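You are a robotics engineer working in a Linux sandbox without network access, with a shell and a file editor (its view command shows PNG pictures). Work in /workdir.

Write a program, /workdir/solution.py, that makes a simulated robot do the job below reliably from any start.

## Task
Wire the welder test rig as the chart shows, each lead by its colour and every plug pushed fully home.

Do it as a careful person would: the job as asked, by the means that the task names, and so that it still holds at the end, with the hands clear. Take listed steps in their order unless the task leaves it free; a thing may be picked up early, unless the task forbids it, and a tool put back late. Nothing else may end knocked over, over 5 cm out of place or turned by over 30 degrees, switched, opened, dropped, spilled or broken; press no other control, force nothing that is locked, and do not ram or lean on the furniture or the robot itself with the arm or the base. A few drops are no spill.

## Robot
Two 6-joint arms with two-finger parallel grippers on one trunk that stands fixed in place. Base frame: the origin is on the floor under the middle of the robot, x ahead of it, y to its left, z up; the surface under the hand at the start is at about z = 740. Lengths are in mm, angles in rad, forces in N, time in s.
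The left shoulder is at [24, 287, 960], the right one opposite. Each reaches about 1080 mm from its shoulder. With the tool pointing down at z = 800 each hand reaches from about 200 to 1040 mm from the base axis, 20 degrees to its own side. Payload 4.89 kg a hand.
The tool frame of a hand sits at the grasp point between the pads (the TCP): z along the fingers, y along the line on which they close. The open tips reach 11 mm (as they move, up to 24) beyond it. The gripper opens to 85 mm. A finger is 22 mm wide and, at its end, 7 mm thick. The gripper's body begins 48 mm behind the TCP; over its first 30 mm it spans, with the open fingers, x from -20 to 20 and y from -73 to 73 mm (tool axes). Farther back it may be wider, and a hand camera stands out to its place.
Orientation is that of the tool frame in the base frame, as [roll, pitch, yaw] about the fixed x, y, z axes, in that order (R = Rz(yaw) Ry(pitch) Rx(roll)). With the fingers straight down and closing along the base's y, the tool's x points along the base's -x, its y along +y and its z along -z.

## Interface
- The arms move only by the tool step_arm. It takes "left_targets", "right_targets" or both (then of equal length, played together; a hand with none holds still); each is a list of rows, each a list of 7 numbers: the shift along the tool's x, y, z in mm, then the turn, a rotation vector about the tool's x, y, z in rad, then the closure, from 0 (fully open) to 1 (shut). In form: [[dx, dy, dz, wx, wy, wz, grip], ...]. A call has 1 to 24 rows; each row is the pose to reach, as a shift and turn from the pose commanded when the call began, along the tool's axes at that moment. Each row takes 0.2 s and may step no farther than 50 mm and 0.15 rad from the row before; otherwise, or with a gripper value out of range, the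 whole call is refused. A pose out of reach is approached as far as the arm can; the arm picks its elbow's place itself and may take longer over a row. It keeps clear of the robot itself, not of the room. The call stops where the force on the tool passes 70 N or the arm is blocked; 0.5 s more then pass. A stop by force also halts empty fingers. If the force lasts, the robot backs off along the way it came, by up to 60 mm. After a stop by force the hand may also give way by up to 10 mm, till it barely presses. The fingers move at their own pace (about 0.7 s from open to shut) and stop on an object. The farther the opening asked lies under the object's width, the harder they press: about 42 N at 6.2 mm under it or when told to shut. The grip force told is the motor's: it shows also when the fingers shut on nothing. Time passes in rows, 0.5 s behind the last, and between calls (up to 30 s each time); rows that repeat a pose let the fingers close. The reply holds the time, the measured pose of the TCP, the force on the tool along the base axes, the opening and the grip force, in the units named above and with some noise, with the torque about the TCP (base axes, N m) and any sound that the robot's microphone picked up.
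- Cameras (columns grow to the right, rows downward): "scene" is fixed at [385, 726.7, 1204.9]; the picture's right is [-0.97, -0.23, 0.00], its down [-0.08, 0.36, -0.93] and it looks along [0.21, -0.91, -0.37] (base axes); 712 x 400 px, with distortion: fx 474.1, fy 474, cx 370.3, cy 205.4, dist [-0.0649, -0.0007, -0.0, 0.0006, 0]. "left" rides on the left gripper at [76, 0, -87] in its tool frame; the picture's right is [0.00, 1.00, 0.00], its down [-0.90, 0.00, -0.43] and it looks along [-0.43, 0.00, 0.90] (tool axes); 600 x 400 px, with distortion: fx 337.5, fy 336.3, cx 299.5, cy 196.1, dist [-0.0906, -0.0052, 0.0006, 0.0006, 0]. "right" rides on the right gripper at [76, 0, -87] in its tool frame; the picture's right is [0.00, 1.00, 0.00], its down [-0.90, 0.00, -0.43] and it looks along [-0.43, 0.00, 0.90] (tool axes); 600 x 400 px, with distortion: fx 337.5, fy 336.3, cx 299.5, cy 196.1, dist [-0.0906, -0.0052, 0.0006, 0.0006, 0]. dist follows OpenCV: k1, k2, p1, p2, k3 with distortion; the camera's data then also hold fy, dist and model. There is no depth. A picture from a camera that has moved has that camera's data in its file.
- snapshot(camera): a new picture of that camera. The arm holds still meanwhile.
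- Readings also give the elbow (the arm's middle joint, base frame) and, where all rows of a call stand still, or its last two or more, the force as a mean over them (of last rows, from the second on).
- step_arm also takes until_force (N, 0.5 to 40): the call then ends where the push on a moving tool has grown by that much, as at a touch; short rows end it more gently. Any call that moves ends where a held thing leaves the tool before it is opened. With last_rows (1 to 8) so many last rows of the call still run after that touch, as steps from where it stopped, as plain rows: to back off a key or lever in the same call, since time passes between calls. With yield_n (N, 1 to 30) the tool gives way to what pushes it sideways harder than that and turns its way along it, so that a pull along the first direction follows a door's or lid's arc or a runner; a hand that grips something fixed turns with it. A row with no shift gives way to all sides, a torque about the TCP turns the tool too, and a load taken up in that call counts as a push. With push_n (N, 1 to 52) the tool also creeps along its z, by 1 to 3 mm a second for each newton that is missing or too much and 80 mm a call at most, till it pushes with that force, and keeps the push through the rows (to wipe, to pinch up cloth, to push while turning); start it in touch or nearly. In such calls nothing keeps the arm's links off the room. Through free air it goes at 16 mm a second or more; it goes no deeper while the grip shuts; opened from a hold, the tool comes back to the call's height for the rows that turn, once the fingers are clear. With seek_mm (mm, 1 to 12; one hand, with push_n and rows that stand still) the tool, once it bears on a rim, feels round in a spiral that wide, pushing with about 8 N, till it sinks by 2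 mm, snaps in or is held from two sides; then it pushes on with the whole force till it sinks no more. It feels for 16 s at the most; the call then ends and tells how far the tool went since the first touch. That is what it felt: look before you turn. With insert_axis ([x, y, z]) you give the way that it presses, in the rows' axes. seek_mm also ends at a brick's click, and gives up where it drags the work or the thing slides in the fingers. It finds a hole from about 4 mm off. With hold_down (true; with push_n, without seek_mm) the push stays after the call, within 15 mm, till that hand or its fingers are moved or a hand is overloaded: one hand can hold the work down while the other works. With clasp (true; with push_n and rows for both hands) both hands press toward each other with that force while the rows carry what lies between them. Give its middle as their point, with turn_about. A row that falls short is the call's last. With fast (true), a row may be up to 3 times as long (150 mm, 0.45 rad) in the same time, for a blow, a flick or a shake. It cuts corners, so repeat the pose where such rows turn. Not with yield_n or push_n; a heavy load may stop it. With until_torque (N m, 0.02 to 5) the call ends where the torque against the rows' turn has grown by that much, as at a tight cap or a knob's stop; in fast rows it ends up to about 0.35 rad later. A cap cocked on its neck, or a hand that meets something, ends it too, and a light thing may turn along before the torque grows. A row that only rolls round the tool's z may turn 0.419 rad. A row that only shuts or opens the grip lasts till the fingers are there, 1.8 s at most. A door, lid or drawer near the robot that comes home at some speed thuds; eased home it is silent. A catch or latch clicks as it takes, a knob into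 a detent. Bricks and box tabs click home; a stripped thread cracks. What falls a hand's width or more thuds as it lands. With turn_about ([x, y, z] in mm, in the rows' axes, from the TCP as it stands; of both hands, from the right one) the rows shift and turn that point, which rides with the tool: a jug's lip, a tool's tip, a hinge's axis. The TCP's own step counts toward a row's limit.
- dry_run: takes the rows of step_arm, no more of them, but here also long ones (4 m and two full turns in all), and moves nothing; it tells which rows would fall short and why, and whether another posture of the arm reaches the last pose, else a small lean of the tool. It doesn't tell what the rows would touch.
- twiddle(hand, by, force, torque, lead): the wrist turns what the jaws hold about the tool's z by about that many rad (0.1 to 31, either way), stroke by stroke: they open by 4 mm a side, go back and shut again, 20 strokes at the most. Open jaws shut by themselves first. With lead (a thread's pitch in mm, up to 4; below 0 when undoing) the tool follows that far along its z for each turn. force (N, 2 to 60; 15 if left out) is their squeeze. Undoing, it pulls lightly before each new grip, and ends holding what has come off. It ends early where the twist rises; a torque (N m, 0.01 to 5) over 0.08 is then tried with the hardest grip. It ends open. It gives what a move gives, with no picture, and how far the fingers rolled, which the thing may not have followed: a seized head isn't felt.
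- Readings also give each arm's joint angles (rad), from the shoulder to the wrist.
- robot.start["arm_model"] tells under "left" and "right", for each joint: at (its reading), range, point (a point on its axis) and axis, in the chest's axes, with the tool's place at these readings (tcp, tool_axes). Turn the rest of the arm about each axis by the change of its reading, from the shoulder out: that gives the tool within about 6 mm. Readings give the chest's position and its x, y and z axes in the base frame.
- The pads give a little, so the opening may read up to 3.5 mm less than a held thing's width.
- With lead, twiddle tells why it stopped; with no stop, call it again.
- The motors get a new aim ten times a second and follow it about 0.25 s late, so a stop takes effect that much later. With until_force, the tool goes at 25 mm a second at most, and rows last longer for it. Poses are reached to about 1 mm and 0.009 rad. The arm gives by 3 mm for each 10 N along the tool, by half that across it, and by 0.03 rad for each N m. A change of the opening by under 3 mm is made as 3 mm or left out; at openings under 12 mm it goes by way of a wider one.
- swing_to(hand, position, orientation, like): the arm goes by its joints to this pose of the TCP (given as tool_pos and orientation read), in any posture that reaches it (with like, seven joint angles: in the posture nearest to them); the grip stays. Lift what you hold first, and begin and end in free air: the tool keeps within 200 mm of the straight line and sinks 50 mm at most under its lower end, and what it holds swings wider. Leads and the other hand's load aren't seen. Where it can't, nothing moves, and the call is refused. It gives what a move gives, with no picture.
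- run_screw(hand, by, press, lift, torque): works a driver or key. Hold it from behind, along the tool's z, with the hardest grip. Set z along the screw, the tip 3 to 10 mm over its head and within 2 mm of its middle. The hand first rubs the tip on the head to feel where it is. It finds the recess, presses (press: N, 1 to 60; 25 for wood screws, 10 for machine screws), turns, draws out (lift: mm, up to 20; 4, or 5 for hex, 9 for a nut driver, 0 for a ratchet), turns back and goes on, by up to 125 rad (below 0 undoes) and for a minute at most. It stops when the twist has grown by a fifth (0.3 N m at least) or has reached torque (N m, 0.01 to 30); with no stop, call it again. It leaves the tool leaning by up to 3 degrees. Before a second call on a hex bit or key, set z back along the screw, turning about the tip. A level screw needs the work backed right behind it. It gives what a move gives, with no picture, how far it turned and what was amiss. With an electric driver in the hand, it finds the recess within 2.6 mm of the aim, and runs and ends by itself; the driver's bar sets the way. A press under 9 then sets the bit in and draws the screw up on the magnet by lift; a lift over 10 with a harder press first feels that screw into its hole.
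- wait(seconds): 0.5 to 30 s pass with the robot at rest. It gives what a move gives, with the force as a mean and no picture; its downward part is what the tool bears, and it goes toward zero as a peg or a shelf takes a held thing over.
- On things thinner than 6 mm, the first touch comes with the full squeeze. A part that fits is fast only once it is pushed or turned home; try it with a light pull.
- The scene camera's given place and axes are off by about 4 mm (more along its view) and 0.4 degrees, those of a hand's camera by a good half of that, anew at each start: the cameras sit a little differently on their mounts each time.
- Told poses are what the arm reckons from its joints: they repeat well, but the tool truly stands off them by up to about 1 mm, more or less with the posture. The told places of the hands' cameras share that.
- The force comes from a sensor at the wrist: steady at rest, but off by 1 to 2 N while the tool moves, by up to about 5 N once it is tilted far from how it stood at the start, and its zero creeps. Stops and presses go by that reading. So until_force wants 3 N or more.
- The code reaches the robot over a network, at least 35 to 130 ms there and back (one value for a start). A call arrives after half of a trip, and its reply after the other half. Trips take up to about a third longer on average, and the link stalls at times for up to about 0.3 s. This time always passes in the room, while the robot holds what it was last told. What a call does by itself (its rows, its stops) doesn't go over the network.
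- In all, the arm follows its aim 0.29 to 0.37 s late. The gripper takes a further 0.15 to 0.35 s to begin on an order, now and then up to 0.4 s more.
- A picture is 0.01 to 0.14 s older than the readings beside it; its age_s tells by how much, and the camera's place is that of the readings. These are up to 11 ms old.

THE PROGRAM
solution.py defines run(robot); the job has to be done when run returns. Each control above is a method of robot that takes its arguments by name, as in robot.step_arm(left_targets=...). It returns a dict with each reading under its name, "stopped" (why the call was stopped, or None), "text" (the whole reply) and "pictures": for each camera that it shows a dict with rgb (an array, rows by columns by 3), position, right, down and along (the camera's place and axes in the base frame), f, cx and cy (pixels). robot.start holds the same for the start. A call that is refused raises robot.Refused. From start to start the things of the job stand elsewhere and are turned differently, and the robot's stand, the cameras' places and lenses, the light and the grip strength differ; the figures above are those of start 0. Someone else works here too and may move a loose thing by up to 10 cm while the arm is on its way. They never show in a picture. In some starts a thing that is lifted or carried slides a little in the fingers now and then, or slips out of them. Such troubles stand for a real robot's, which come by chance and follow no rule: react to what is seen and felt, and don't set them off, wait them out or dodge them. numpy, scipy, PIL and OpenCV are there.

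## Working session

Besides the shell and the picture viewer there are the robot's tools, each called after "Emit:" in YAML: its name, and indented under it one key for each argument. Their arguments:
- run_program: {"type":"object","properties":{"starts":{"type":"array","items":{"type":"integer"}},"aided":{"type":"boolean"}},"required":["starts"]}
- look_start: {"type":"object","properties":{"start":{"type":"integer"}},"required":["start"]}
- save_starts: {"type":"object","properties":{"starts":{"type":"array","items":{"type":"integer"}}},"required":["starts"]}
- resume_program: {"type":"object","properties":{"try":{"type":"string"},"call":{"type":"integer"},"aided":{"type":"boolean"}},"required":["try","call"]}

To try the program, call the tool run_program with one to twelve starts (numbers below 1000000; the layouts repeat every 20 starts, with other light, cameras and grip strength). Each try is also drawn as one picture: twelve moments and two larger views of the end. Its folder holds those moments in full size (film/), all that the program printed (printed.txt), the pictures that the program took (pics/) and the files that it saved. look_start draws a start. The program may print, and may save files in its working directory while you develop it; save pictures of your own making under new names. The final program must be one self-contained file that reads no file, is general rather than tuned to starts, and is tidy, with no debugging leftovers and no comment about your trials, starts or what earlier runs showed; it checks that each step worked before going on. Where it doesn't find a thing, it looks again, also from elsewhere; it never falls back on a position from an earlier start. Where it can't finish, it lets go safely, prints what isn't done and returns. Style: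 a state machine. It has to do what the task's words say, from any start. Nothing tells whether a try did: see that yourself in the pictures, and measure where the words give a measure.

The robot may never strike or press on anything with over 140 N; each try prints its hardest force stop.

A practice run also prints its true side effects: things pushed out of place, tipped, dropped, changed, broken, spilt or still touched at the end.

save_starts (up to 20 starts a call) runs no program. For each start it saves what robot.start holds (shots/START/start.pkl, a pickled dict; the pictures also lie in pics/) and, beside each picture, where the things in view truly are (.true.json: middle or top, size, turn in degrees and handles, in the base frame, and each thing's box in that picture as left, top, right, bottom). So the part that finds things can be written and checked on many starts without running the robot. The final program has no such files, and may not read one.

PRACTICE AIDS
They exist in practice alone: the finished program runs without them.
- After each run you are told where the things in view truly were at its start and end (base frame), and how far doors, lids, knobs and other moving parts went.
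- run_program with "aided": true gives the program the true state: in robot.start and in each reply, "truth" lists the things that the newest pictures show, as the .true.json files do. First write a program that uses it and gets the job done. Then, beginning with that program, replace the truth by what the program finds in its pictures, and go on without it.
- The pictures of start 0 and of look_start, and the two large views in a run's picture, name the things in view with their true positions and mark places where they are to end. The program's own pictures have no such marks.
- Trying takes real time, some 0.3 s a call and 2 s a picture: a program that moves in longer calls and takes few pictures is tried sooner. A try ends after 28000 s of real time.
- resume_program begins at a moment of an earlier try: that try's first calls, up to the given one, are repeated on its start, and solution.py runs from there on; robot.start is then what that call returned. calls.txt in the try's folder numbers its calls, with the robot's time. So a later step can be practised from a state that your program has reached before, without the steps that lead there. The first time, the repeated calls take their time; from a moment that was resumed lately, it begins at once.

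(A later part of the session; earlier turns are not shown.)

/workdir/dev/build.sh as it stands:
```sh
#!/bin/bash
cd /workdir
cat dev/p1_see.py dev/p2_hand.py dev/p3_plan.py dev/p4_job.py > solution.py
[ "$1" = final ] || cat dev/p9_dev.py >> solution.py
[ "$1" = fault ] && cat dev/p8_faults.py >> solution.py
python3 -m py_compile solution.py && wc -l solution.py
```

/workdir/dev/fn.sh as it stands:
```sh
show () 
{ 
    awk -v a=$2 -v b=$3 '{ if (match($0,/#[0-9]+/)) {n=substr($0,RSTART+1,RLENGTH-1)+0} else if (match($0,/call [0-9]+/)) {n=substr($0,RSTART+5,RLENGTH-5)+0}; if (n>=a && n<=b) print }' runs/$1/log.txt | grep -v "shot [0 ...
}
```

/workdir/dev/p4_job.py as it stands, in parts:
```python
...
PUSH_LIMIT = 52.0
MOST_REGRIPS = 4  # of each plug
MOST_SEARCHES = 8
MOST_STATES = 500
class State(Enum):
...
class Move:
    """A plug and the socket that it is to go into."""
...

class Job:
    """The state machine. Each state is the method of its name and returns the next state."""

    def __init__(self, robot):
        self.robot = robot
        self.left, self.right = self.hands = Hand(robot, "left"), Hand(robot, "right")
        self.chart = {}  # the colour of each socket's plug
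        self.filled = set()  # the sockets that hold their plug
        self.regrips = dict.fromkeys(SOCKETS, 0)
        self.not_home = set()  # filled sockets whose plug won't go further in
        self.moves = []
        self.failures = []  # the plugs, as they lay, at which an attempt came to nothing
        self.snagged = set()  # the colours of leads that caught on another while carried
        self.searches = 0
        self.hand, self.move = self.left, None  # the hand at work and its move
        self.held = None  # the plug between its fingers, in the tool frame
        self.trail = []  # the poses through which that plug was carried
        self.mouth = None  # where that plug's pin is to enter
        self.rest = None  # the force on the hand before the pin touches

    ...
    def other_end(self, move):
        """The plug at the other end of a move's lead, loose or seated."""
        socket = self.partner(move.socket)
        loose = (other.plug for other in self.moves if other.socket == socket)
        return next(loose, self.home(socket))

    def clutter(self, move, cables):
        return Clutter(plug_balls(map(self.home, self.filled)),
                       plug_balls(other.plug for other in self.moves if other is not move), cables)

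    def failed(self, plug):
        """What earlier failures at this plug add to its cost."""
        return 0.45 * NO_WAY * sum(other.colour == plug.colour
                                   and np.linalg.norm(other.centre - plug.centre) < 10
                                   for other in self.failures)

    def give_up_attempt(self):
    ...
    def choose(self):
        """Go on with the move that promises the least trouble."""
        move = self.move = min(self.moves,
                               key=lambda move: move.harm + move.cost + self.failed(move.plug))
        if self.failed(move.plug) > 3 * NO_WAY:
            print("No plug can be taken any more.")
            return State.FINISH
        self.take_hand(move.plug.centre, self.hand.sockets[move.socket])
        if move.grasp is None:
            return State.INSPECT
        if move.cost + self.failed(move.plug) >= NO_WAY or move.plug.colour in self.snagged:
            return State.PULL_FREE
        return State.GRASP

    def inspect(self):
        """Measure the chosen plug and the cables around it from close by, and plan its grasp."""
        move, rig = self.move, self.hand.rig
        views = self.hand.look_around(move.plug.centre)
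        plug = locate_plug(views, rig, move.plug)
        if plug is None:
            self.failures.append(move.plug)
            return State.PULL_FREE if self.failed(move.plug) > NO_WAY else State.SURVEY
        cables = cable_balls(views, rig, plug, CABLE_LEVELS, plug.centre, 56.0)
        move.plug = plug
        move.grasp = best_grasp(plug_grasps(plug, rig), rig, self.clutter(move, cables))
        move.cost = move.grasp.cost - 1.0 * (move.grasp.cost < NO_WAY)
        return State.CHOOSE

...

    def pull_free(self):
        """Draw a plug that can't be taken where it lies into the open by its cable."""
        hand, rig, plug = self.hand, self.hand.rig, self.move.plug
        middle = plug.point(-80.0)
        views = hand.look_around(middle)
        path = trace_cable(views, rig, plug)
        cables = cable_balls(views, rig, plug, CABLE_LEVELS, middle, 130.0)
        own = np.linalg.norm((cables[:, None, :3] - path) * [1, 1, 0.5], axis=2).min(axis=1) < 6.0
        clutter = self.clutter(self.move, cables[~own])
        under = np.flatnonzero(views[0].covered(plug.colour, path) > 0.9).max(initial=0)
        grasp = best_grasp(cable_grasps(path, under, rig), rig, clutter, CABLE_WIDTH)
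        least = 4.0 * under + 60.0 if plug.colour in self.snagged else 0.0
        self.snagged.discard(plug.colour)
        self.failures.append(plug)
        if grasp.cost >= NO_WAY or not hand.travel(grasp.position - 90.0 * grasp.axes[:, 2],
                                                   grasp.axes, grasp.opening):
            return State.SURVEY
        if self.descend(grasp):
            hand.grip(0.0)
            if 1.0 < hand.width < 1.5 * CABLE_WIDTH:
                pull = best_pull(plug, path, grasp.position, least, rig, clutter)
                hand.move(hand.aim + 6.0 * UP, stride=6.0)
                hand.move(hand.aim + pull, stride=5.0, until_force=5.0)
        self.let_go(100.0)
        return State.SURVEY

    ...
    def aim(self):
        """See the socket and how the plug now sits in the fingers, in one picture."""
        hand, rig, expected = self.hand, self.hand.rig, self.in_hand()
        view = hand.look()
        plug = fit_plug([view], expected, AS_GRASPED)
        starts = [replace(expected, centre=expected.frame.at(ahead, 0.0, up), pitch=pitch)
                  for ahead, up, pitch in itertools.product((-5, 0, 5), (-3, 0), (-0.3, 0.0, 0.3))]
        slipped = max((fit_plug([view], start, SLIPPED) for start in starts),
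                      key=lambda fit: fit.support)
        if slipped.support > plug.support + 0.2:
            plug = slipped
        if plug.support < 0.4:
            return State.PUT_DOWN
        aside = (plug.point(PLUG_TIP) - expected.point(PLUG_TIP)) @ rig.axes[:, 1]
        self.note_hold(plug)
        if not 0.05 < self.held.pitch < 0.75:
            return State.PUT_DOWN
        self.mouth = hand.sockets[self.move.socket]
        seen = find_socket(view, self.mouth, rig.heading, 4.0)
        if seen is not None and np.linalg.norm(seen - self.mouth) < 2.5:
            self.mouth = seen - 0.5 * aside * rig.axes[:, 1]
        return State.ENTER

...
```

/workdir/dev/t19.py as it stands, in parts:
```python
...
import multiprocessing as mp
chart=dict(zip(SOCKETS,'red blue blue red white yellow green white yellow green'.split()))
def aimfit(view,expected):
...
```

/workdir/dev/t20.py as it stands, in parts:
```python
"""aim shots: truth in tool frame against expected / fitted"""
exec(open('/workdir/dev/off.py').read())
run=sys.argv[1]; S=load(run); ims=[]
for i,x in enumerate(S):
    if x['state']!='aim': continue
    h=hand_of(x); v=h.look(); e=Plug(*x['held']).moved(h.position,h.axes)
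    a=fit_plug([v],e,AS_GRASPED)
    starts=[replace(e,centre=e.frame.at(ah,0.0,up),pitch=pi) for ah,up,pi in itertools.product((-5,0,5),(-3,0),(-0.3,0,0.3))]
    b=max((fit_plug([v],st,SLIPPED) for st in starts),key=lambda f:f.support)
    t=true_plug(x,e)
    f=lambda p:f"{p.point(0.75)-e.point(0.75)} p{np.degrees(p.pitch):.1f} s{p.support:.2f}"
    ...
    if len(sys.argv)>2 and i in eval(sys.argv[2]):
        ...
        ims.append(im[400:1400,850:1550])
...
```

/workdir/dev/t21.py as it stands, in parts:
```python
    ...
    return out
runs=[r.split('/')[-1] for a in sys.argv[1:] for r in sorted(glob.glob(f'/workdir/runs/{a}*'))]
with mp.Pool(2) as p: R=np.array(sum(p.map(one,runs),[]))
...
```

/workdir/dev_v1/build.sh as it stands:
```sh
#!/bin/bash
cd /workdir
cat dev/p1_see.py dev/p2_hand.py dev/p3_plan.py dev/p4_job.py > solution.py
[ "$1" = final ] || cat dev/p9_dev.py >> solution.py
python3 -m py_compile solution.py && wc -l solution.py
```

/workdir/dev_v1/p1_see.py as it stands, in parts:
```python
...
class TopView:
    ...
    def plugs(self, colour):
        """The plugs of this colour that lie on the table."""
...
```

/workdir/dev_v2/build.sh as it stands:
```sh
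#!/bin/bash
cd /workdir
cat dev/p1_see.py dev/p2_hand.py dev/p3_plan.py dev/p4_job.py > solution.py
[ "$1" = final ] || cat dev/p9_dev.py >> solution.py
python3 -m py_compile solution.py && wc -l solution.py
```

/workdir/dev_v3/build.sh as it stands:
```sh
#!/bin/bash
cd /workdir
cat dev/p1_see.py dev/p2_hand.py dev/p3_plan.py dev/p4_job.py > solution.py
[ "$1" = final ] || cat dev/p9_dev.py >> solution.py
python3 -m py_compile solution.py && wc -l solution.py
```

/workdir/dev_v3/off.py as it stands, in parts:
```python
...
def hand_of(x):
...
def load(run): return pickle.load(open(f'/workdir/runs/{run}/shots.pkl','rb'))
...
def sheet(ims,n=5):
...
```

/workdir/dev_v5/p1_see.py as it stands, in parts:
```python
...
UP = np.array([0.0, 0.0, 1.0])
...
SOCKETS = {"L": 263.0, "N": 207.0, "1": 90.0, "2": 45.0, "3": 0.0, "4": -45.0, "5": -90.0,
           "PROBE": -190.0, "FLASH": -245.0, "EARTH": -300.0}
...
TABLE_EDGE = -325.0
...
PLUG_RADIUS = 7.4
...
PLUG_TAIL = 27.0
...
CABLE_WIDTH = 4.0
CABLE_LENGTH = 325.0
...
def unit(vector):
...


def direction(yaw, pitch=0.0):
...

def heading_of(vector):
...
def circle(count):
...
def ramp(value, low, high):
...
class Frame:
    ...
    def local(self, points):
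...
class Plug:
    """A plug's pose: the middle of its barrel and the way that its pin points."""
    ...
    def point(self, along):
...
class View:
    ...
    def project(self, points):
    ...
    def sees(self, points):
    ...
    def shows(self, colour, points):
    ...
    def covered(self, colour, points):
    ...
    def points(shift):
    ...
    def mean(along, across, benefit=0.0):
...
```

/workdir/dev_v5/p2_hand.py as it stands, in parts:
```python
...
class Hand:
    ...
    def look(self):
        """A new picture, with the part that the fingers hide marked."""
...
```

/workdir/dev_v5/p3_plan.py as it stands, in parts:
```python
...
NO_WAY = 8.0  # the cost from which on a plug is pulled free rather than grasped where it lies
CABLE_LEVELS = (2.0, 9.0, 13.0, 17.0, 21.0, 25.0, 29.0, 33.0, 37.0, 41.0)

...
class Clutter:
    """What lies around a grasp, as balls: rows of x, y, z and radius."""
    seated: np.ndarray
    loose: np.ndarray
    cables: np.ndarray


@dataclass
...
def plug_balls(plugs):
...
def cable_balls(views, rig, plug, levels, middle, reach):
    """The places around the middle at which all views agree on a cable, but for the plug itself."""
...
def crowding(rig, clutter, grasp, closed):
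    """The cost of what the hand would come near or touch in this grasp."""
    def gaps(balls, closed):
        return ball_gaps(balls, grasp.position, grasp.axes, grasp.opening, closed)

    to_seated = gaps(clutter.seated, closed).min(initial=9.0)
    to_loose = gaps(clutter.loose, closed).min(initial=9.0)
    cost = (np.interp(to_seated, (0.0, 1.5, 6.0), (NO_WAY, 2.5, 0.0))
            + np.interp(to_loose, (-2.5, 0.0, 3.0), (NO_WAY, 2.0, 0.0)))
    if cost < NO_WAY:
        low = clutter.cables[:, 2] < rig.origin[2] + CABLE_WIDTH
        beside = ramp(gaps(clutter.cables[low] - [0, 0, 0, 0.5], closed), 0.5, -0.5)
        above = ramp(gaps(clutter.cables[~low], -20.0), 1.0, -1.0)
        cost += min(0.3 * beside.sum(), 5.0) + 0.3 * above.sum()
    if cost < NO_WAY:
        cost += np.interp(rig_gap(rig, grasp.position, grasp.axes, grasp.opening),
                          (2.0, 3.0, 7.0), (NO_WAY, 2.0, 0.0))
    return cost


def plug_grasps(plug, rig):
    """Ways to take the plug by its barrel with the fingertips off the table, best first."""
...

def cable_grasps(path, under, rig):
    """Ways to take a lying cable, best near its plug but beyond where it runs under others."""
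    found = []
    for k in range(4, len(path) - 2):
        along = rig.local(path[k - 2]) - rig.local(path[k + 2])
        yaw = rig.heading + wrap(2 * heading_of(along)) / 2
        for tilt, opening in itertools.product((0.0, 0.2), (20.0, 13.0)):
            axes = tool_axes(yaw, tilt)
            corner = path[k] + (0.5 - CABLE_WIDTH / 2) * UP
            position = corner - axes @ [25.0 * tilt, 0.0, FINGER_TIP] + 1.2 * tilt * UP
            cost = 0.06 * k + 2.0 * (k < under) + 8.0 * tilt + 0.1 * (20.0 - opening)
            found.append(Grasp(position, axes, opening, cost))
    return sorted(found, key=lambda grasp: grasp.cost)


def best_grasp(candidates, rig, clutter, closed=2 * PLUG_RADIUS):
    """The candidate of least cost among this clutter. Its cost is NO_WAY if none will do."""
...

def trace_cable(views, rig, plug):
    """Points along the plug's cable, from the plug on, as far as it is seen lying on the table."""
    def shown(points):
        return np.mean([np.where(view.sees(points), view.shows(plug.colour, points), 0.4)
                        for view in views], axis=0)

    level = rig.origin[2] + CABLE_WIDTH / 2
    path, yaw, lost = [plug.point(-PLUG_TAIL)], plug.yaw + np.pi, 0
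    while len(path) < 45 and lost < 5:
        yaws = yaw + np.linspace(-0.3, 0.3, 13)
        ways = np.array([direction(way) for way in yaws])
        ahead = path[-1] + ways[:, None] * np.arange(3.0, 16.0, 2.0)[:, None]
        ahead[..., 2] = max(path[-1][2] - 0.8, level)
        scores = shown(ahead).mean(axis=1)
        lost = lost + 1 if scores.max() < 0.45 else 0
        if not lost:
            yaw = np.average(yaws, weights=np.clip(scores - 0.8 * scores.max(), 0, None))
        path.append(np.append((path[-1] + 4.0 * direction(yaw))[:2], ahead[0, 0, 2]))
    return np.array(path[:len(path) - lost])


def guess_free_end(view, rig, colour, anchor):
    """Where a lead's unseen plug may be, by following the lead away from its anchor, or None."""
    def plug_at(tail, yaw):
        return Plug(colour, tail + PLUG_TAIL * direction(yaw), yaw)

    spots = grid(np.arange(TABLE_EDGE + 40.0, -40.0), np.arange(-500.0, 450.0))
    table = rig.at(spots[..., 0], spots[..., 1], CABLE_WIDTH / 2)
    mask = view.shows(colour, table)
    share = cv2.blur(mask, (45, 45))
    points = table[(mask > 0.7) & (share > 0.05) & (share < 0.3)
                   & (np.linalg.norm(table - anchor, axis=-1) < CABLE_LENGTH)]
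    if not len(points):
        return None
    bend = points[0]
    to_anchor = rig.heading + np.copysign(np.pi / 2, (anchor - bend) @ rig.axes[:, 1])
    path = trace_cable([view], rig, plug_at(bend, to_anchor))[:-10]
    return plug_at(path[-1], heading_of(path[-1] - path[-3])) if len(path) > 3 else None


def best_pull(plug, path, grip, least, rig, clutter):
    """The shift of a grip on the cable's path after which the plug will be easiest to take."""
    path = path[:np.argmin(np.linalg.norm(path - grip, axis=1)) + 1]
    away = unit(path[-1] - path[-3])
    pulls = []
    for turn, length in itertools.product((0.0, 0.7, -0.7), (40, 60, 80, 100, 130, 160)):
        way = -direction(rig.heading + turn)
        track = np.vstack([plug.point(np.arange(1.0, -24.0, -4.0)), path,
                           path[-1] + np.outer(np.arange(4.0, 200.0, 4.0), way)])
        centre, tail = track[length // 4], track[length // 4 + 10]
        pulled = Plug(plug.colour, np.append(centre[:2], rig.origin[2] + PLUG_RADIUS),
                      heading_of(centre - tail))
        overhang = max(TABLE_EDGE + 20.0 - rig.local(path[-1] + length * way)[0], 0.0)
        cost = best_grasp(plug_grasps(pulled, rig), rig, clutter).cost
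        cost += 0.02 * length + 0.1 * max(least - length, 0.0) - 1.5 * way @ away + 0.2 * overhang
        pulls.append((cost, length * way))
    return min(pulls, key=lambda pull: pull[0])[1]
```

View /workdir/tmp/a.png

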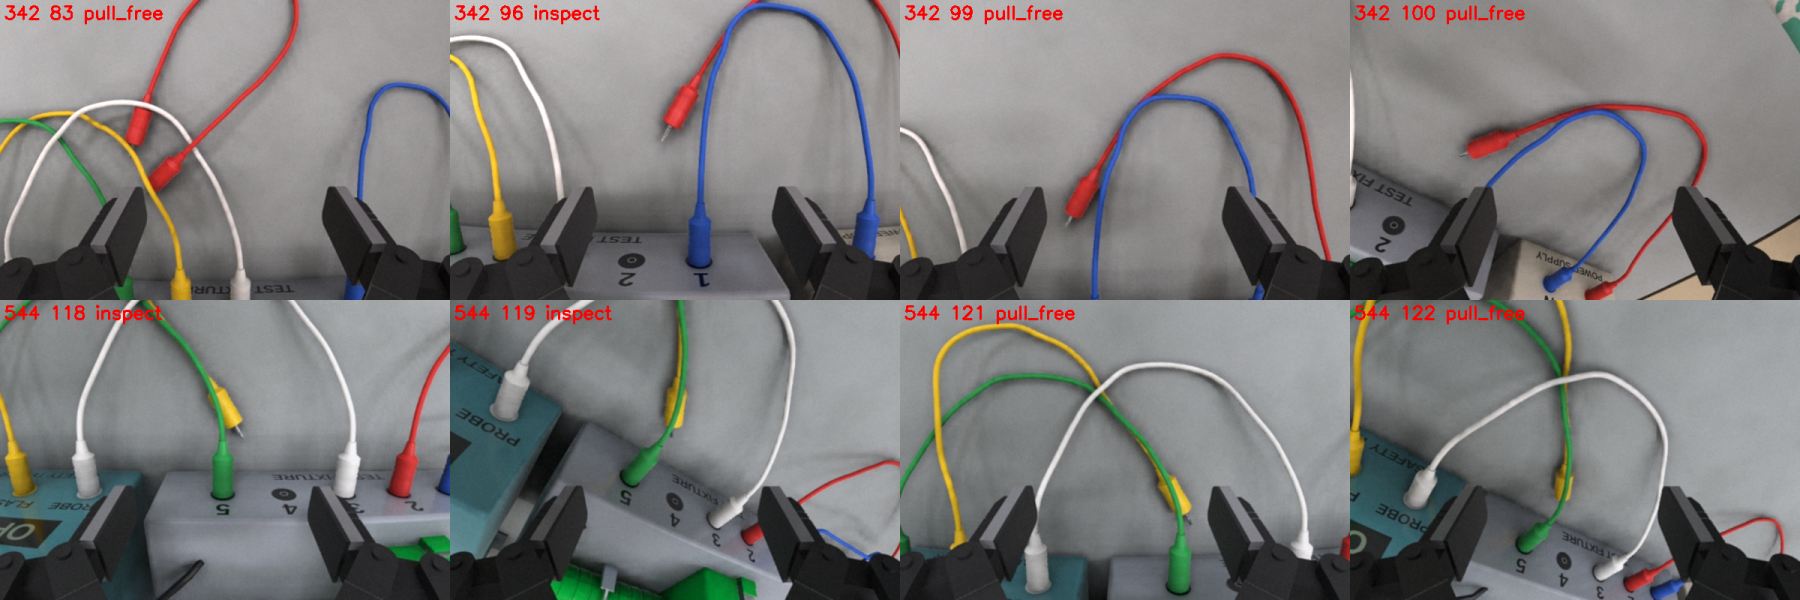

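```bash
cd /workdir && cat > dev/t22.py <<'EOF'
"""cable traces of all pull_free looks"""
exec(open('/workdir/dev/off.py').read())
chart=dict(zip(SOCKETS,'red blue blue red white yellow green white yellow green'.split()))
runs=[r.split('/')[-1] for a in sys.argv[1:] for r in sorted(glob.glob(f'/workdir/runs/{a}*'))]
ims=[]
for run in runs:
    S=load(run); last=None
    for i,x in enumerate(S):
        if x['state']=='pull_free' and S[i-1]['state']!='pull_free':
            plug=Plug(*x['plug'])
            if last is not None and np.linalg.norm(last-plug.centre)<3: continue
            last=plug.centre
            hs=[hand_of(y) for y in S[i:i+3]]; views=[h.look() for h in hs]; rig=hs[0].rig
            t=time.time(); path=trace_cable(views,rig,plug); t=time.time()-t
            print(run[-8:],i,len(path),f'{t:.2f}',end=' | ')
            im=x['pic']['rgb'][:,:,::-1].copy()
            for q in views[0].project(path): cv2.circle(im,tuple(q.round().astype(int)),2,(255,0,255),-1)
            cv2.putText(im,f"{run[-6:]} {i}",(5,30),0,1.0,(0,0,255),2); ims.append(cv2.resize(im,None,fx=.5,fy=.5,interpolation=cv2.INTER_AREA))
sheet(ims,6)
EOF
python dev/t22.py 014; echo; python dev/t20.py 014_start342 | cut -c1-150 | sed -n 6p;  python dev/t20.py 014_start544 | cut -c1-150; . dev/fn.sh; show 014_start544 210 251
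```

```text
tart1150 86 45 0.12 | tart1251 83 38 0.11 | tart1251 91 45 0.11 | start140 83 41 0.11 | start140 102 45 0.11 | start241 90 36 0.11 | start342 83 45 0.11 | start342 99 7 0.10 | start443 83 45 0.11 | start544 105 45 0.11 | start544 121 7 0.10 | start645 83 45 0.11 | start746 86 45 0.11 | start847 94 45 0.11 | 
60 white tight [ 2.2  0.4 -1.5] p-0.2 s0.53 loose [ 2.9  0.3 -3.2] p6.2 s0.74 true (array([ 0.9, -0.3, -0.7]), -91.0, [15.0, 15.0, 55.0])
20 green tight [0.1 0.1 0.1] p-0.2 s0.80 loose [ 0.6  0.1 -0.3] p0.3 s0.88 true (array([1.2, 0.3, 0.2]), -90.0, [15.0, 15.0, 55.0])
28 green tight [ 0.4  0.1 -0.3] p-0.2 s0.56 loose [ 4.5  0.  -4. ] p6.4 s0.58 true (array([0.8, 0.3, 0.3]), -90.0, [15.0, 15.0, 55.0])
36 yellow tight [ 0.3 -0.  -0.3] p-0.3 s0.76 loose [ 6.  -0.1 -5.3] p8.4 s0.84 true (array([0.8, 0.1, 0.4]), -90.0, [15.0, 15.0, 55.0])
44 blue tight [-0.  -0.1 -0.2] p-0.3 s0.88 loose [ 4.6 -0.1 -4.4] p7.1 s0.90 true (array([-0.1,  0.4,  0.1]), -91.0, [15.0, 15.0, 55.0])
52 blue tight [-3.2 -0.4  0.9] p0.5 s0.84 loose [-0.3 -0.4 -2.3] p9.7 s0.96 true (array([ 1.8, -0.2, -3.4]), -95.0, [15.0, 15.0, 55.0])
59 blue tight [ 0.3 -0.2 -0.5] p0.2 s0.80 loose [ 3.  -0.2 -2.8] p3.9 s0.88 true (array([0.7, 0.1, 0.1]), -90.0, [15.0, 15.0, 55.0])
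67 white tight [-1.3  0.1  0.6] p-0.2 s0.88 loose [-0.4  0.1 -0.3] p2.1 s0.88 true (array([ 1. ,  0.5, -1. ]), -90.0, [15.0, 15.0, 55.0])
81 white tight [-1.4 -0.3  0.7] p-0.3 s0.59 loose [-0.2  0.   2.3] p-10.7 s0.81 true (array([ 0.6,  0.4, -0.2]), -90.0, [15.0, 15.0, 55.0])
95 red tight [ 0.8 -0.1 -0.7] p0.0 s0.88 loose [ 3.  -0.1 -2.9] p2.4 s0.88 true (array([ 0.8, -0.2, -0.6]), -90.0, [15.0, 15.0, 55.0])
114 red tight [ 1.1 -0.1 -0.7] p0.1 s0.76 loose [ 6.5 -0.  -5.3] p7.7 s0.82 true (array([ 1.6, -0.1, -0.7]), -90.0, [15.0, 15.0, 55.0])
      #210 l [771.6 270.6 766.6] F[0.8 1.3 0.6] w28.5   
      #211 l [771.7 271.7 766.4] F[0.6 1.3 0.5] w14.4   
carry call 211 t=314 shot=52
      #212 l [771.8 271.7 770.7] F[ 0.6  1.3 -0.5] w14.4   
      #213 l [756.1 266.4 778.6] F[0.8 1.4 0.5] w14.4   
      #214 l [755.5 265.9 822.7] F[ 0.9  1.2 -1.2] w14.4   
      #215 l [761.9 186.7 822.4] F[ 0.8  1.2 -0.6] w14.4   
      #216 l [781.4 186.6 822. ] F[ 0.5  1.3 -0.2] w14.4   
      #217 l [789.7 186.2 800.7] F[0.6 1.1 0.4] w14.4   
aim call 217 t=325 shot=52
    held blue[ 0.3 -0.  18.9] y180 p15.1 s0.95 -> blue[ 3.2 -0.  17.2] y180 p14.9 s0.84 mouth [0.  0.3 0.1]
enter call 218 t=325 shot=53
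      #219 l [810.3 187.2 799.4] F[-0.1  0.9  0. ] w14.4 d=-25.5  
      #220 l [813.  186.4 797.8] F[-4.2  1.9 -1.6] w14.4 d=-4.9  
      #221 l [814.7 186.5 796.9] F[-8.3  3.3 -4.3] w14.4 d=-2.6  
      #222 l [815.1 186.5 797. ] F[-12.6   4.1  -4.1] w14.4 d=-0.9  
      #223 l [810.  186.2 799.6] F[ 0.3  1.  -0.4] w14.4 d=-0.6  
      #224 l [810.1 186.1 802.2] F[ 0.7  0.8 -0.5] w14.4 d=-5.5  
      #225 l [812.  185.9 801.6] F[-10.    1.3   1.4] w14.4 d=-5.4  
      #226 l [811.1 186.2 801.6] F[ 0.7  1.1 -0.5] w14.4 d=-3.5  
      #227 l [810.9 186.2 796.7] F[0.5 1.1 0. ] w14.4 d=-4.2  
      #228 l [813.6 186.5 796.3] F[-2.8  2.5  0. ] w14.4 d=-4.4  
      #229 l [813.8 186.6 796.4] F[-9.1  1.7  2.3] w14.4 d=-1.8  
      #230 l [810.  186.4 796.1] F[ 1.2  1.5 -0.4] w14.4 d=-1.7  
      #231 l [810.1 186.5 804. ] F[ 1.3  1.4 -0.8] w14.4 d=-5.3  
      #232 l [812.1 186.8 804.1] F[-8.1  2.3  2.5] w14.4 d=-5.2  
      #233 l [810.8 187.1 804.8] F[ 0.9  1.1 -0.2] w14.4 d=-3.5  
      #234 l [810.5 186.2 794.5] F[1.1 1.3 0.4] w14.4 d=-4.7  
      #235 l [812.  186.8 794.7] F[-9.4  1.1  2. ] w14.4 d=-5.0  
      #236 l [810.1 187.3 794.2] F[1.  1.1 0. ] w14.4 d=-3.5  
      #237 l [810.5 189.5 798.8] F[ 0.7  1.2 -0.6] w14.4 d=-5.2  
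      #238 l [812.3 189.  800.2] F[-8.9  1.8  1.6] w14.4 d=-4.8  
      #239 l [810.1 189.2 800. ] F[1.4 1.1 0.2] w14.4 d=-3.3  
      #240 l [810.3 184.  799.9] F[ 0.8  1.1 -0.3] w14.4 d=-5.3  
      #241 l [811.9 183.7 799.2] F[-9.9  1.8  1.8] w14.4 d=-5.2  
      #242 l [810.3 183.8 799.3] F[0.8 1.3 0.3] w14.4 d=-3.5  
put_down call 242 t=350 shot=53
      #243 l [811.9 186.8 799.3] F[ 0.2  0.6 -0.2] w14.4   
      #244 l [789.8 186.7 800.1] F[1.2 1.2 0.1] w14.4   
      #245 l [782.1 186.  822. ] F[ 0.9  1.6 -0.8] w14.4   
      #246 l [762.3 186.2 821.7] F[1.  1.2 0. ] w14.4   
      #247 l [756.3 265.9 821.9] F[ 0.6  1.1 -0.2] w14.4   
      #248 l [756.3 265.9 778.9] F[1.  1.4 0.4] w14.4   
      #249 l [756.3 266.1 773.4] F[0.6 1.2 1.1] w14.4  STOP stopped in row 3 (left hand): the force on the tool changed by as much as was asked; the commanded pose now lies on the row's line 
      #250 l [756.3 266.1 773.5] F[0.5 1.1 0. ] w22.5   
      #251 l [737.2 250.4 870. ] F[ 0.7  1.3 -0.5] w22.5   
survey call 251 t=369 shot=53
```

```bash
cd /workdir && python - <<'EOF'
def sub(fn, pairs):
    s=open(fn).read()
    for a,b in pairs:
        assert s.count(a)==1,(fn,a,s.count(a))
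        s=s.replace(a,b)
    open(fn,'w').write(s)
s=open('dev/p3_plan.py').read()
old=s[s.index('def trace_cable'):s.index('def guess_free_end')]
new='''def cable_evidence(views, colour, points, doubt=0.0):
    """How surely the views show a lead at the points. Where it may be hidden, doubt counts."""
    def shown(view):
        hidden = np.maximum(view.covered(colour, points), ~view.sees(points))
        return np.maximum(view.shows(colour, points), doubt * hidden)

    return np.mean([shown(view) for view in views], axis=0)


def trace_cable(views, rig, plug):
    """Points along the plug's cable on the table, from the plug on and also under other leads.

    Many paths grow side by side, so that one which bridges a hidden stretch can win in the end.
    """
    bends = np.linspace(-0.3, 0.3, 7)
    paths, yaws, scores = plug.point(-PLUG_TAIL)[None, None], np.array([plug.yaw + np.pi]), 0.0
    for _ in range(50):
        yaws = yaws[:, None] + bends
        ways = np.stack([np.cos(yaws), np.sin(yaws), np.zeros_like(yaws)], axis=-1)
        ahead = paths[:, -1, None] + CABLE_STEP * ways
        ahead[..., 2] = np.maximum(ahead[..., 2] - 0.8, rig.origin[2] + CABLE_WIDTH / 2)
        seen = [cable_evidence(views, plug.colour, ahead + aside * np.cross(UP, ways), 0.4)
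                for aside in (-1.5, 0.0, 1.5)]
        scores = (np.reshape(scores, (-1, 1)) + np.mean(seen, axis=0) - 2.0 * bends ** 2).ravel()
        ahead, yaws, order = ahead.reshape(-1, 3), yaws.ravel(), np.argsort(-scores)
        cells = np.round(np.column_stack([ahead[order, :2] / 1.5, yaws[order] / 0.2]))
        kept = order[np.sort(np.unique(cells, axis=0, return_index=True)[1])[:400]]
        paths = np.concatenate([paths[kept // len(bends)], ahead[kept, None]], axis=1)
        yaws, scores = yaws[kept], scores[kept]
    lying = cable_evidence(views, plug.colour, paths[0]) > 0.6
    return paths[0, :np.flatnonzero(lying).max(initial=0) + 1]


'''
oldpull=s[s.index('def best_pull'):]
newpull='''def best_pull(plug, path, anchor, least, rig, clutter):
    """The shift of a grip at the path's end after which the plug will be easiest to take.

    The anchor is the cable's other end. The shift should be at least as long as least.
    """
    grip, away = path[-1], unit(path[-1] - path[-3])
    turns = (0.0, 0.7, -0.7, 1.4, -1.4) if rig.local(grip)[0] < -160.0 else (0.0, 0.7, -0.7)
    pulls = []
    for turn, steps in itertools.product(turns, (10, 15, 20, 25, 32, 40)):
        way, length = -direction(rig.heading + turn), steps * CABLE_STEP
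        track = np.vstack([plug.point(np.arange(1.0, -24.0, -CABLE_STEP)), path,
                           grip + np.outer(CABLE_STEP * np.arange(1, 50), way)])
        centre, tail = track[steps], track[steps + 10]
        pulled = Plug(plug.colour, np.append(centre[:2], rig.origin[2] + PLUG_RADIUS),
                      heading_of(centre - tail))
        end = grip + length * way
        overhang = TABLE_EDGE + 20.0 - rig.local(end)[0]
        taut = np.linalg.norm(end - anchor) + CABLE_STEP * len(path) - CABLE_LENGTH
        cost = (best_grasp(plug_grasps(pulled, rig), rig, clutter).cost + 0.02 * length
                + 0.1 * max(least - length, 0.0) - 1.5 * way @ away
                + 0.2 * max(overhang, 0.0) + 0.2 * max(taut, 0.0))
        pulls.append((cost, length * way))
    return min(pulls, key=lambda pull: pull[0])[1]
'''
sub('dev/p3_plan.py',[(old,new),(oldpull,newpull),
('''CABLE_LEVELS =''','''CABLE_STEP = 4.0  # between the points of a cable's path
CABLE_LEVELS ='''),
('''    cables: np.ndarray
''','''    cables: np.ndarray
    caution: float = 1.0  # how much it counts to touch a cable
'''),
('cost += min(0.3 * beside.sum(), 5.0) + 0.3 * above.sum()','cost += clutter.caution * (min(0.3 * beside.sum(), 5.0) + 0.3 * above.sum())'),
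('''def cable_grasps(path, under, rig):
    """Ways to take a lying cable, best near its plug but beyond where it runs under others."""
''','''def cable_grasps(path, evidence, under, rig):
    """Ways to take a lying cable: best where it is well seen, near its plug but beyond under."""
'''),
('''            cost = 0.06 * k + 2.0 * (k < under) + 8.0 * tilt + 0.1 * (20.0 - opening)
''','''            cost = (0.06 * k + 2.0 * (k < under) + 2.0 * ramp(evidence[k], 0.8, 0.3)
                    + 8.0 * tilt + 0.1 * (20.0 - opening))
'''),
])
sub('dev/p4_job.py',[
('''        self.failures = []  # the plugs, as they lay, at which an attempt came to nothing
''','''        self.failures = []  # the plugs, as they lay, at which an attempt came to nothing
        self.pulls = []  # the plugs, as they lay, that were to be pulled free
'''),
('''    def clutter(self, move, cables):
        return Clutter(plug_balls(map(self.home, self.filled)),
                       plug_balls(other.plug for other in self.moves if other is not move), cables)

    def failed(self, plug):
        """What earlier failures at this plug add to its cost."""
        return 0.45 * NO_WAY * sum(other.colour == plug.colour
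                                   and np.linalg.norm(other.centre - plug.centre) < 10
                                   for other in self.failures)
''','''    def clutter(self, move, cables):
        """What is in the way of a move. Cables count less once pulls have left the plug lying."""
        return Clutter(plug_balls(map(self.home, self.filled)),
                       plug_balls(other.plug for other in self.moves if other is not move),
                       cables, 1.0 / max(times_among(move.plug, self.pulls), 1) ** 2)
'''),
('''class Job:
''','''def times_among(plug, plugs):
    """How often this plug, lying where it does, is among the plugs."""
    return sum(other.colour == plug.colour and np.linalg.norm(other.centre - plug.centre) < 10.0
               for other in plugs)


class Job:
'''),
('''        move = self.move = min(self.moves,
                               key=lambda move: move.harm + move.cost + self.failed(move.plug))
        if self.failed(move.plug) > 3 * NO_WAY:
''','''        def trouble(move):
            tries = times_among(move.plug, self.failures + self.pulls)
            return move.harm + move.cost + RETRY_COST * tries

        move = self.move = min(self.moves, key=trouble)
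        failures, pulls = times_among(move.plug, self.failures), times_among(move.plug, self.pulls)
        if failures + pulls >= MOST_TRIES:
'''),
('''        if move.cost + self.failed(move.plug) >= NO_WAY or move.plug.colour in self.snagged:
''','''        cost = move.cost + RETRY_COST * failures * (failures > pulls)
        if cost >= NO_WAY or move.plug.colour in self.snagged:
'''),
('return State.PULL_FREE if self.failed(move.plug) > NO_WAY else State.SURVEY','return State.PULL_FREE if times_among(move.plug, self.failures) > 2 else State.SURVEY'),
('''MOST_REGRIPS = 4  # of each plug
''','''RETRY_COST = 0.45 * NO_WAY  # of each attempt that has left a plug where it lies
MOST_TRIES = 10  # at a plug in one place
MOST_REGRIPS = 4  # of each plug
'''),
('''        grasp = best_grasp(cable_grasps(path, under, rig), rig, clutter, CABLE_WIDTH)
        least = 4.0 * under + 60.0 if plug.colour in self.snagged else 0.0
        self.snagged.discard(plug.colour)
        self.failures.append(plug)
''','''        candidates = cable_grasps(path, cable_evidence(views, plug.colour, path), under, rig)
        grasp = best_grasp(candidates, rig, clutter, CABLE_WIDTH)
        least = CABLE_STEP * under + 60.0 if plug.colour in self.snagged else 0.0
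        self.snagged.discard(plug.colour)
        self.pulls.append(plug)
'''),
('''                pull = best_pull(plug, path, grasp.position, least, rig, clutter)
''','''                path = path[:np.argmin(np.linalg.norm(path - grasp.position, axis=1)) + 1]
                anchor = self.other_end(self.move).point(-PLUG_TAIL)
                pull = best_pull(plug, path, anchor, least, rig, clutter)
'''),
('''            self.failures = []
        return remedy''','''            self.failures, self.pulls = [], []
        return remedy'''),
('if slipped.support > plug.support + 0.2:','if slipped.support > max(plug.support + 0.2, 0.85):'),
])
EOF
cat > dev/t22.py <<'EOF'
"""cable traces, grasps and pulls of all pull_free looks"""
exec(open('/workdir/dev/off.py').read())
import multiprocessing as mp
chart=dict(zip(SOCKETS,'red blue blue red white yellow green white yellow green'.split()))
runs=[r.split('/')[-1] for a in sys.argv[1:] for r in sorted(glob.glob(f'/workdir/runs/{a}*'))]
def one(run):
    S=load(run); last=None; ims=[]
    for i,x in enumerate(S):
        if x['state']=='pull_free' and S[i-1]['state']!='pull_free':
            plug=Plug(*x['plug'])
            if last is not None and np.linalg.norm(last-plug.centre)<3: continue
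            last=plug.centre
            hs=[hand_of(y) for y in S[i:i+3]]; views=[h.look() for h in hs]; rig=hs[0].rig
            j=Job.__new__(Job); j.hand=hs[0]; j.chart=chart; j.filled=x['seated']; j.pulls=[]
            j.moves=[Move(Plug(*p),s) for p,s in x['moves']]; j.move=next((m for m in j.moves if m.socket==x['socket']),Move(plug,x['socket']))
            t=time.time(); path=trace_cable(views,rig,plug); t=time.time()-t
            cables = cable_balls(views, rig, plug, CABLE_LEVELS, plug.point(-80.), 130.0)
            own = np.linalg.norm((cables[:, None, :3] - path) * [1, 1, 0.5], axis=2).min(axis=1) < 6.0
            clutter = j.clutter(j.move, cables[~own])
            under = np.flatnonzero(views[0].covered(plug.colour, path) > 0.9).max(initial=0)
            g=best_grasp(cable_grasps(path, cable_evidence(views, plug.colour, path), under, rig), rig, clutter, CABLE_WIDTH)
            im=x['pic']['rgb'][:,:,::-1].copy(); P=lambda p:tuple(views[0].project(p[None])[0].round().astype(int))
            for q in path: cv2.circle(im,P(q),2,(255,0,255),-1)
            if g.axes is not None:
                p=path[:np.argmin(np.linalg.norm(path - g.position, axis=1)) + 1]
                pull=best_pull(plug,p,j.other_end(j.move).point(-PLUG_TAIL),0,rig,clutter)
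                cv2.arrowedLine(im,P(p[-1]),P(p[-1]+pull),(0,0,0),2)
            cv2.putText(im,f"{run[-5:]} {i} n{len(path)} c{g.cost:.1f} t{t:.1f}",(5,390),0,1.0,(0,0,255),2); ims.append(cv2.resize(im,None,fx=.6,fy=.6,interpolation=cv2.INTER_AREA))
    return ims
with mp.Pool(2) as p: sheet(sum(p.map(one,runs),[]),5)
EOF
python dev/t22.py 014 013_start24 013_start33
```

```text
(no output)
```

View /workdir/tmp/a.png

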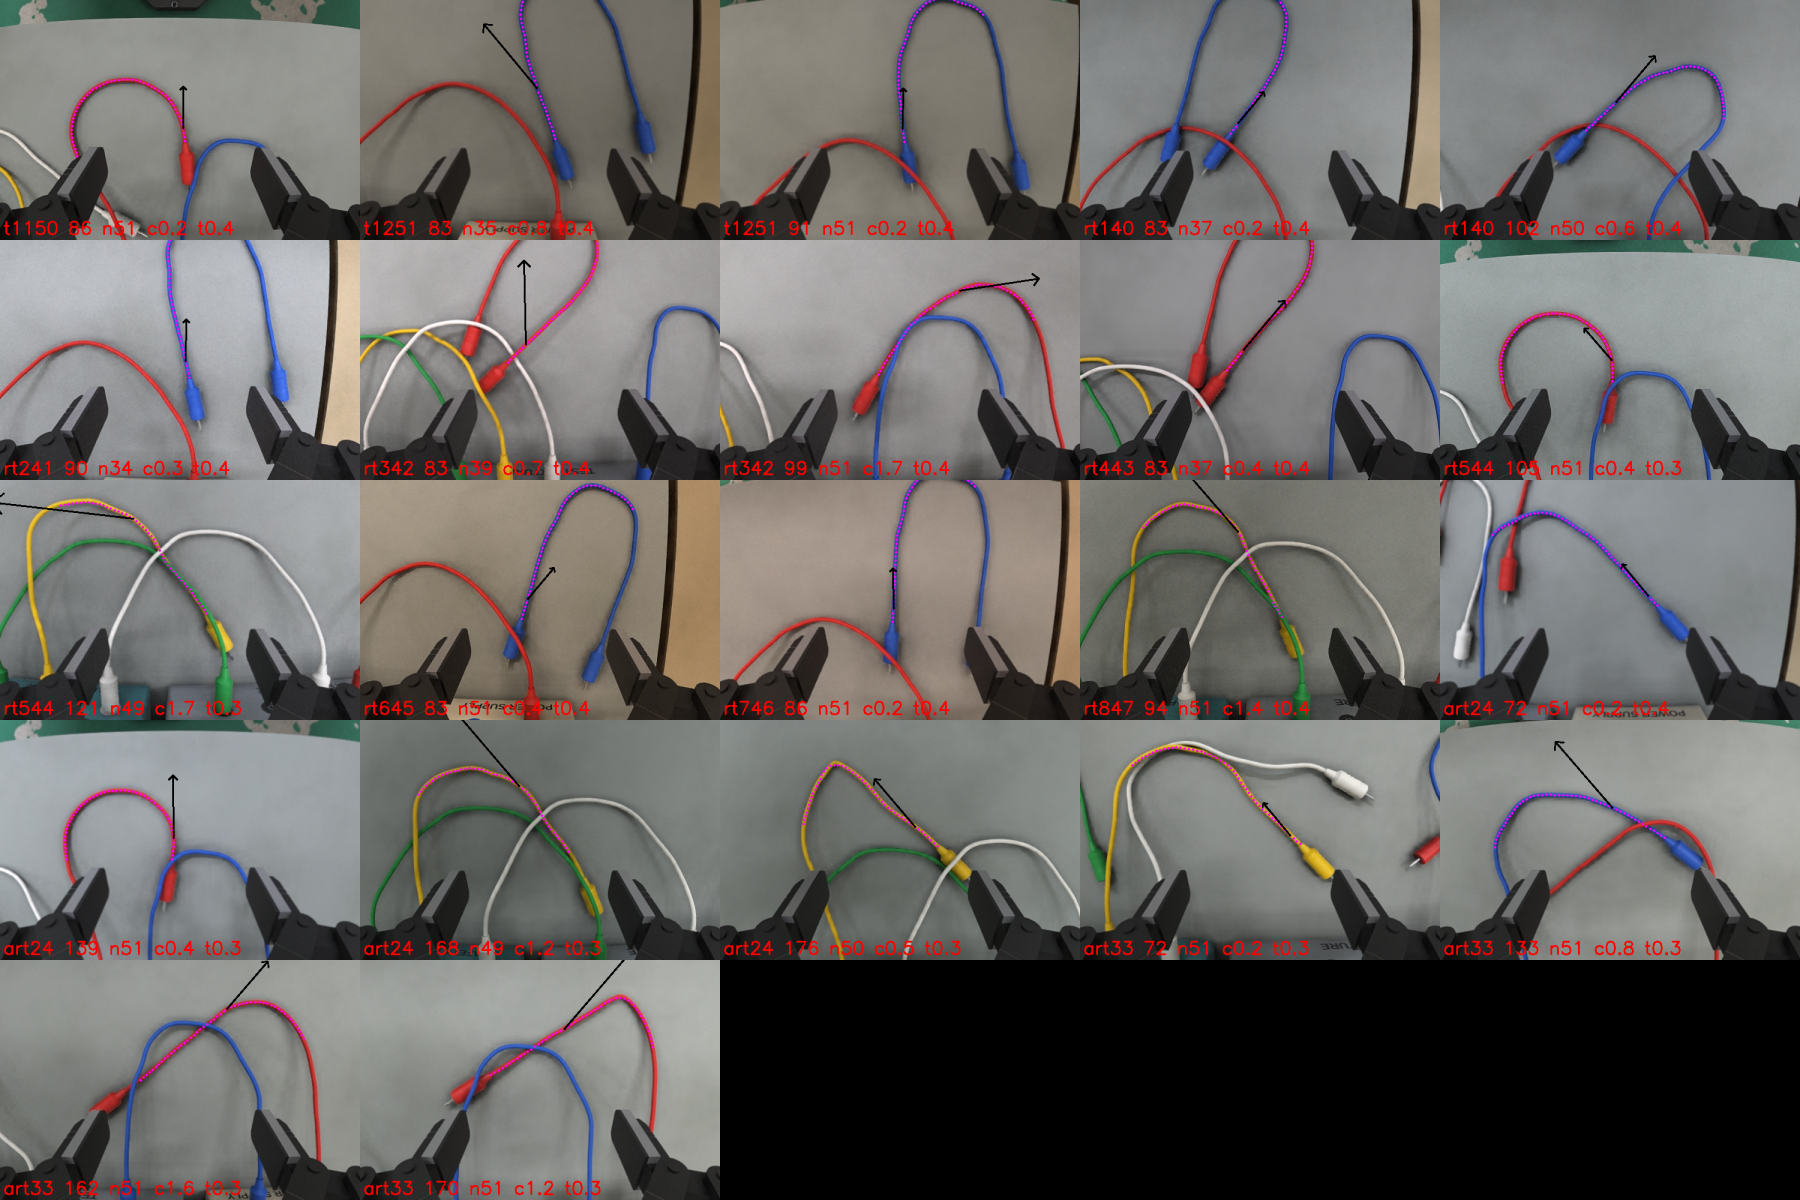

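```bash
cd /workdir && dev/build.sh; awk 'length>100 {print FILENAME": "FNR": "length}' dev/p[1-4]*.py; mkdir -p dev_v6 && cp dev/p*.py dev_v6/
```

```text
1670 solution.py
```

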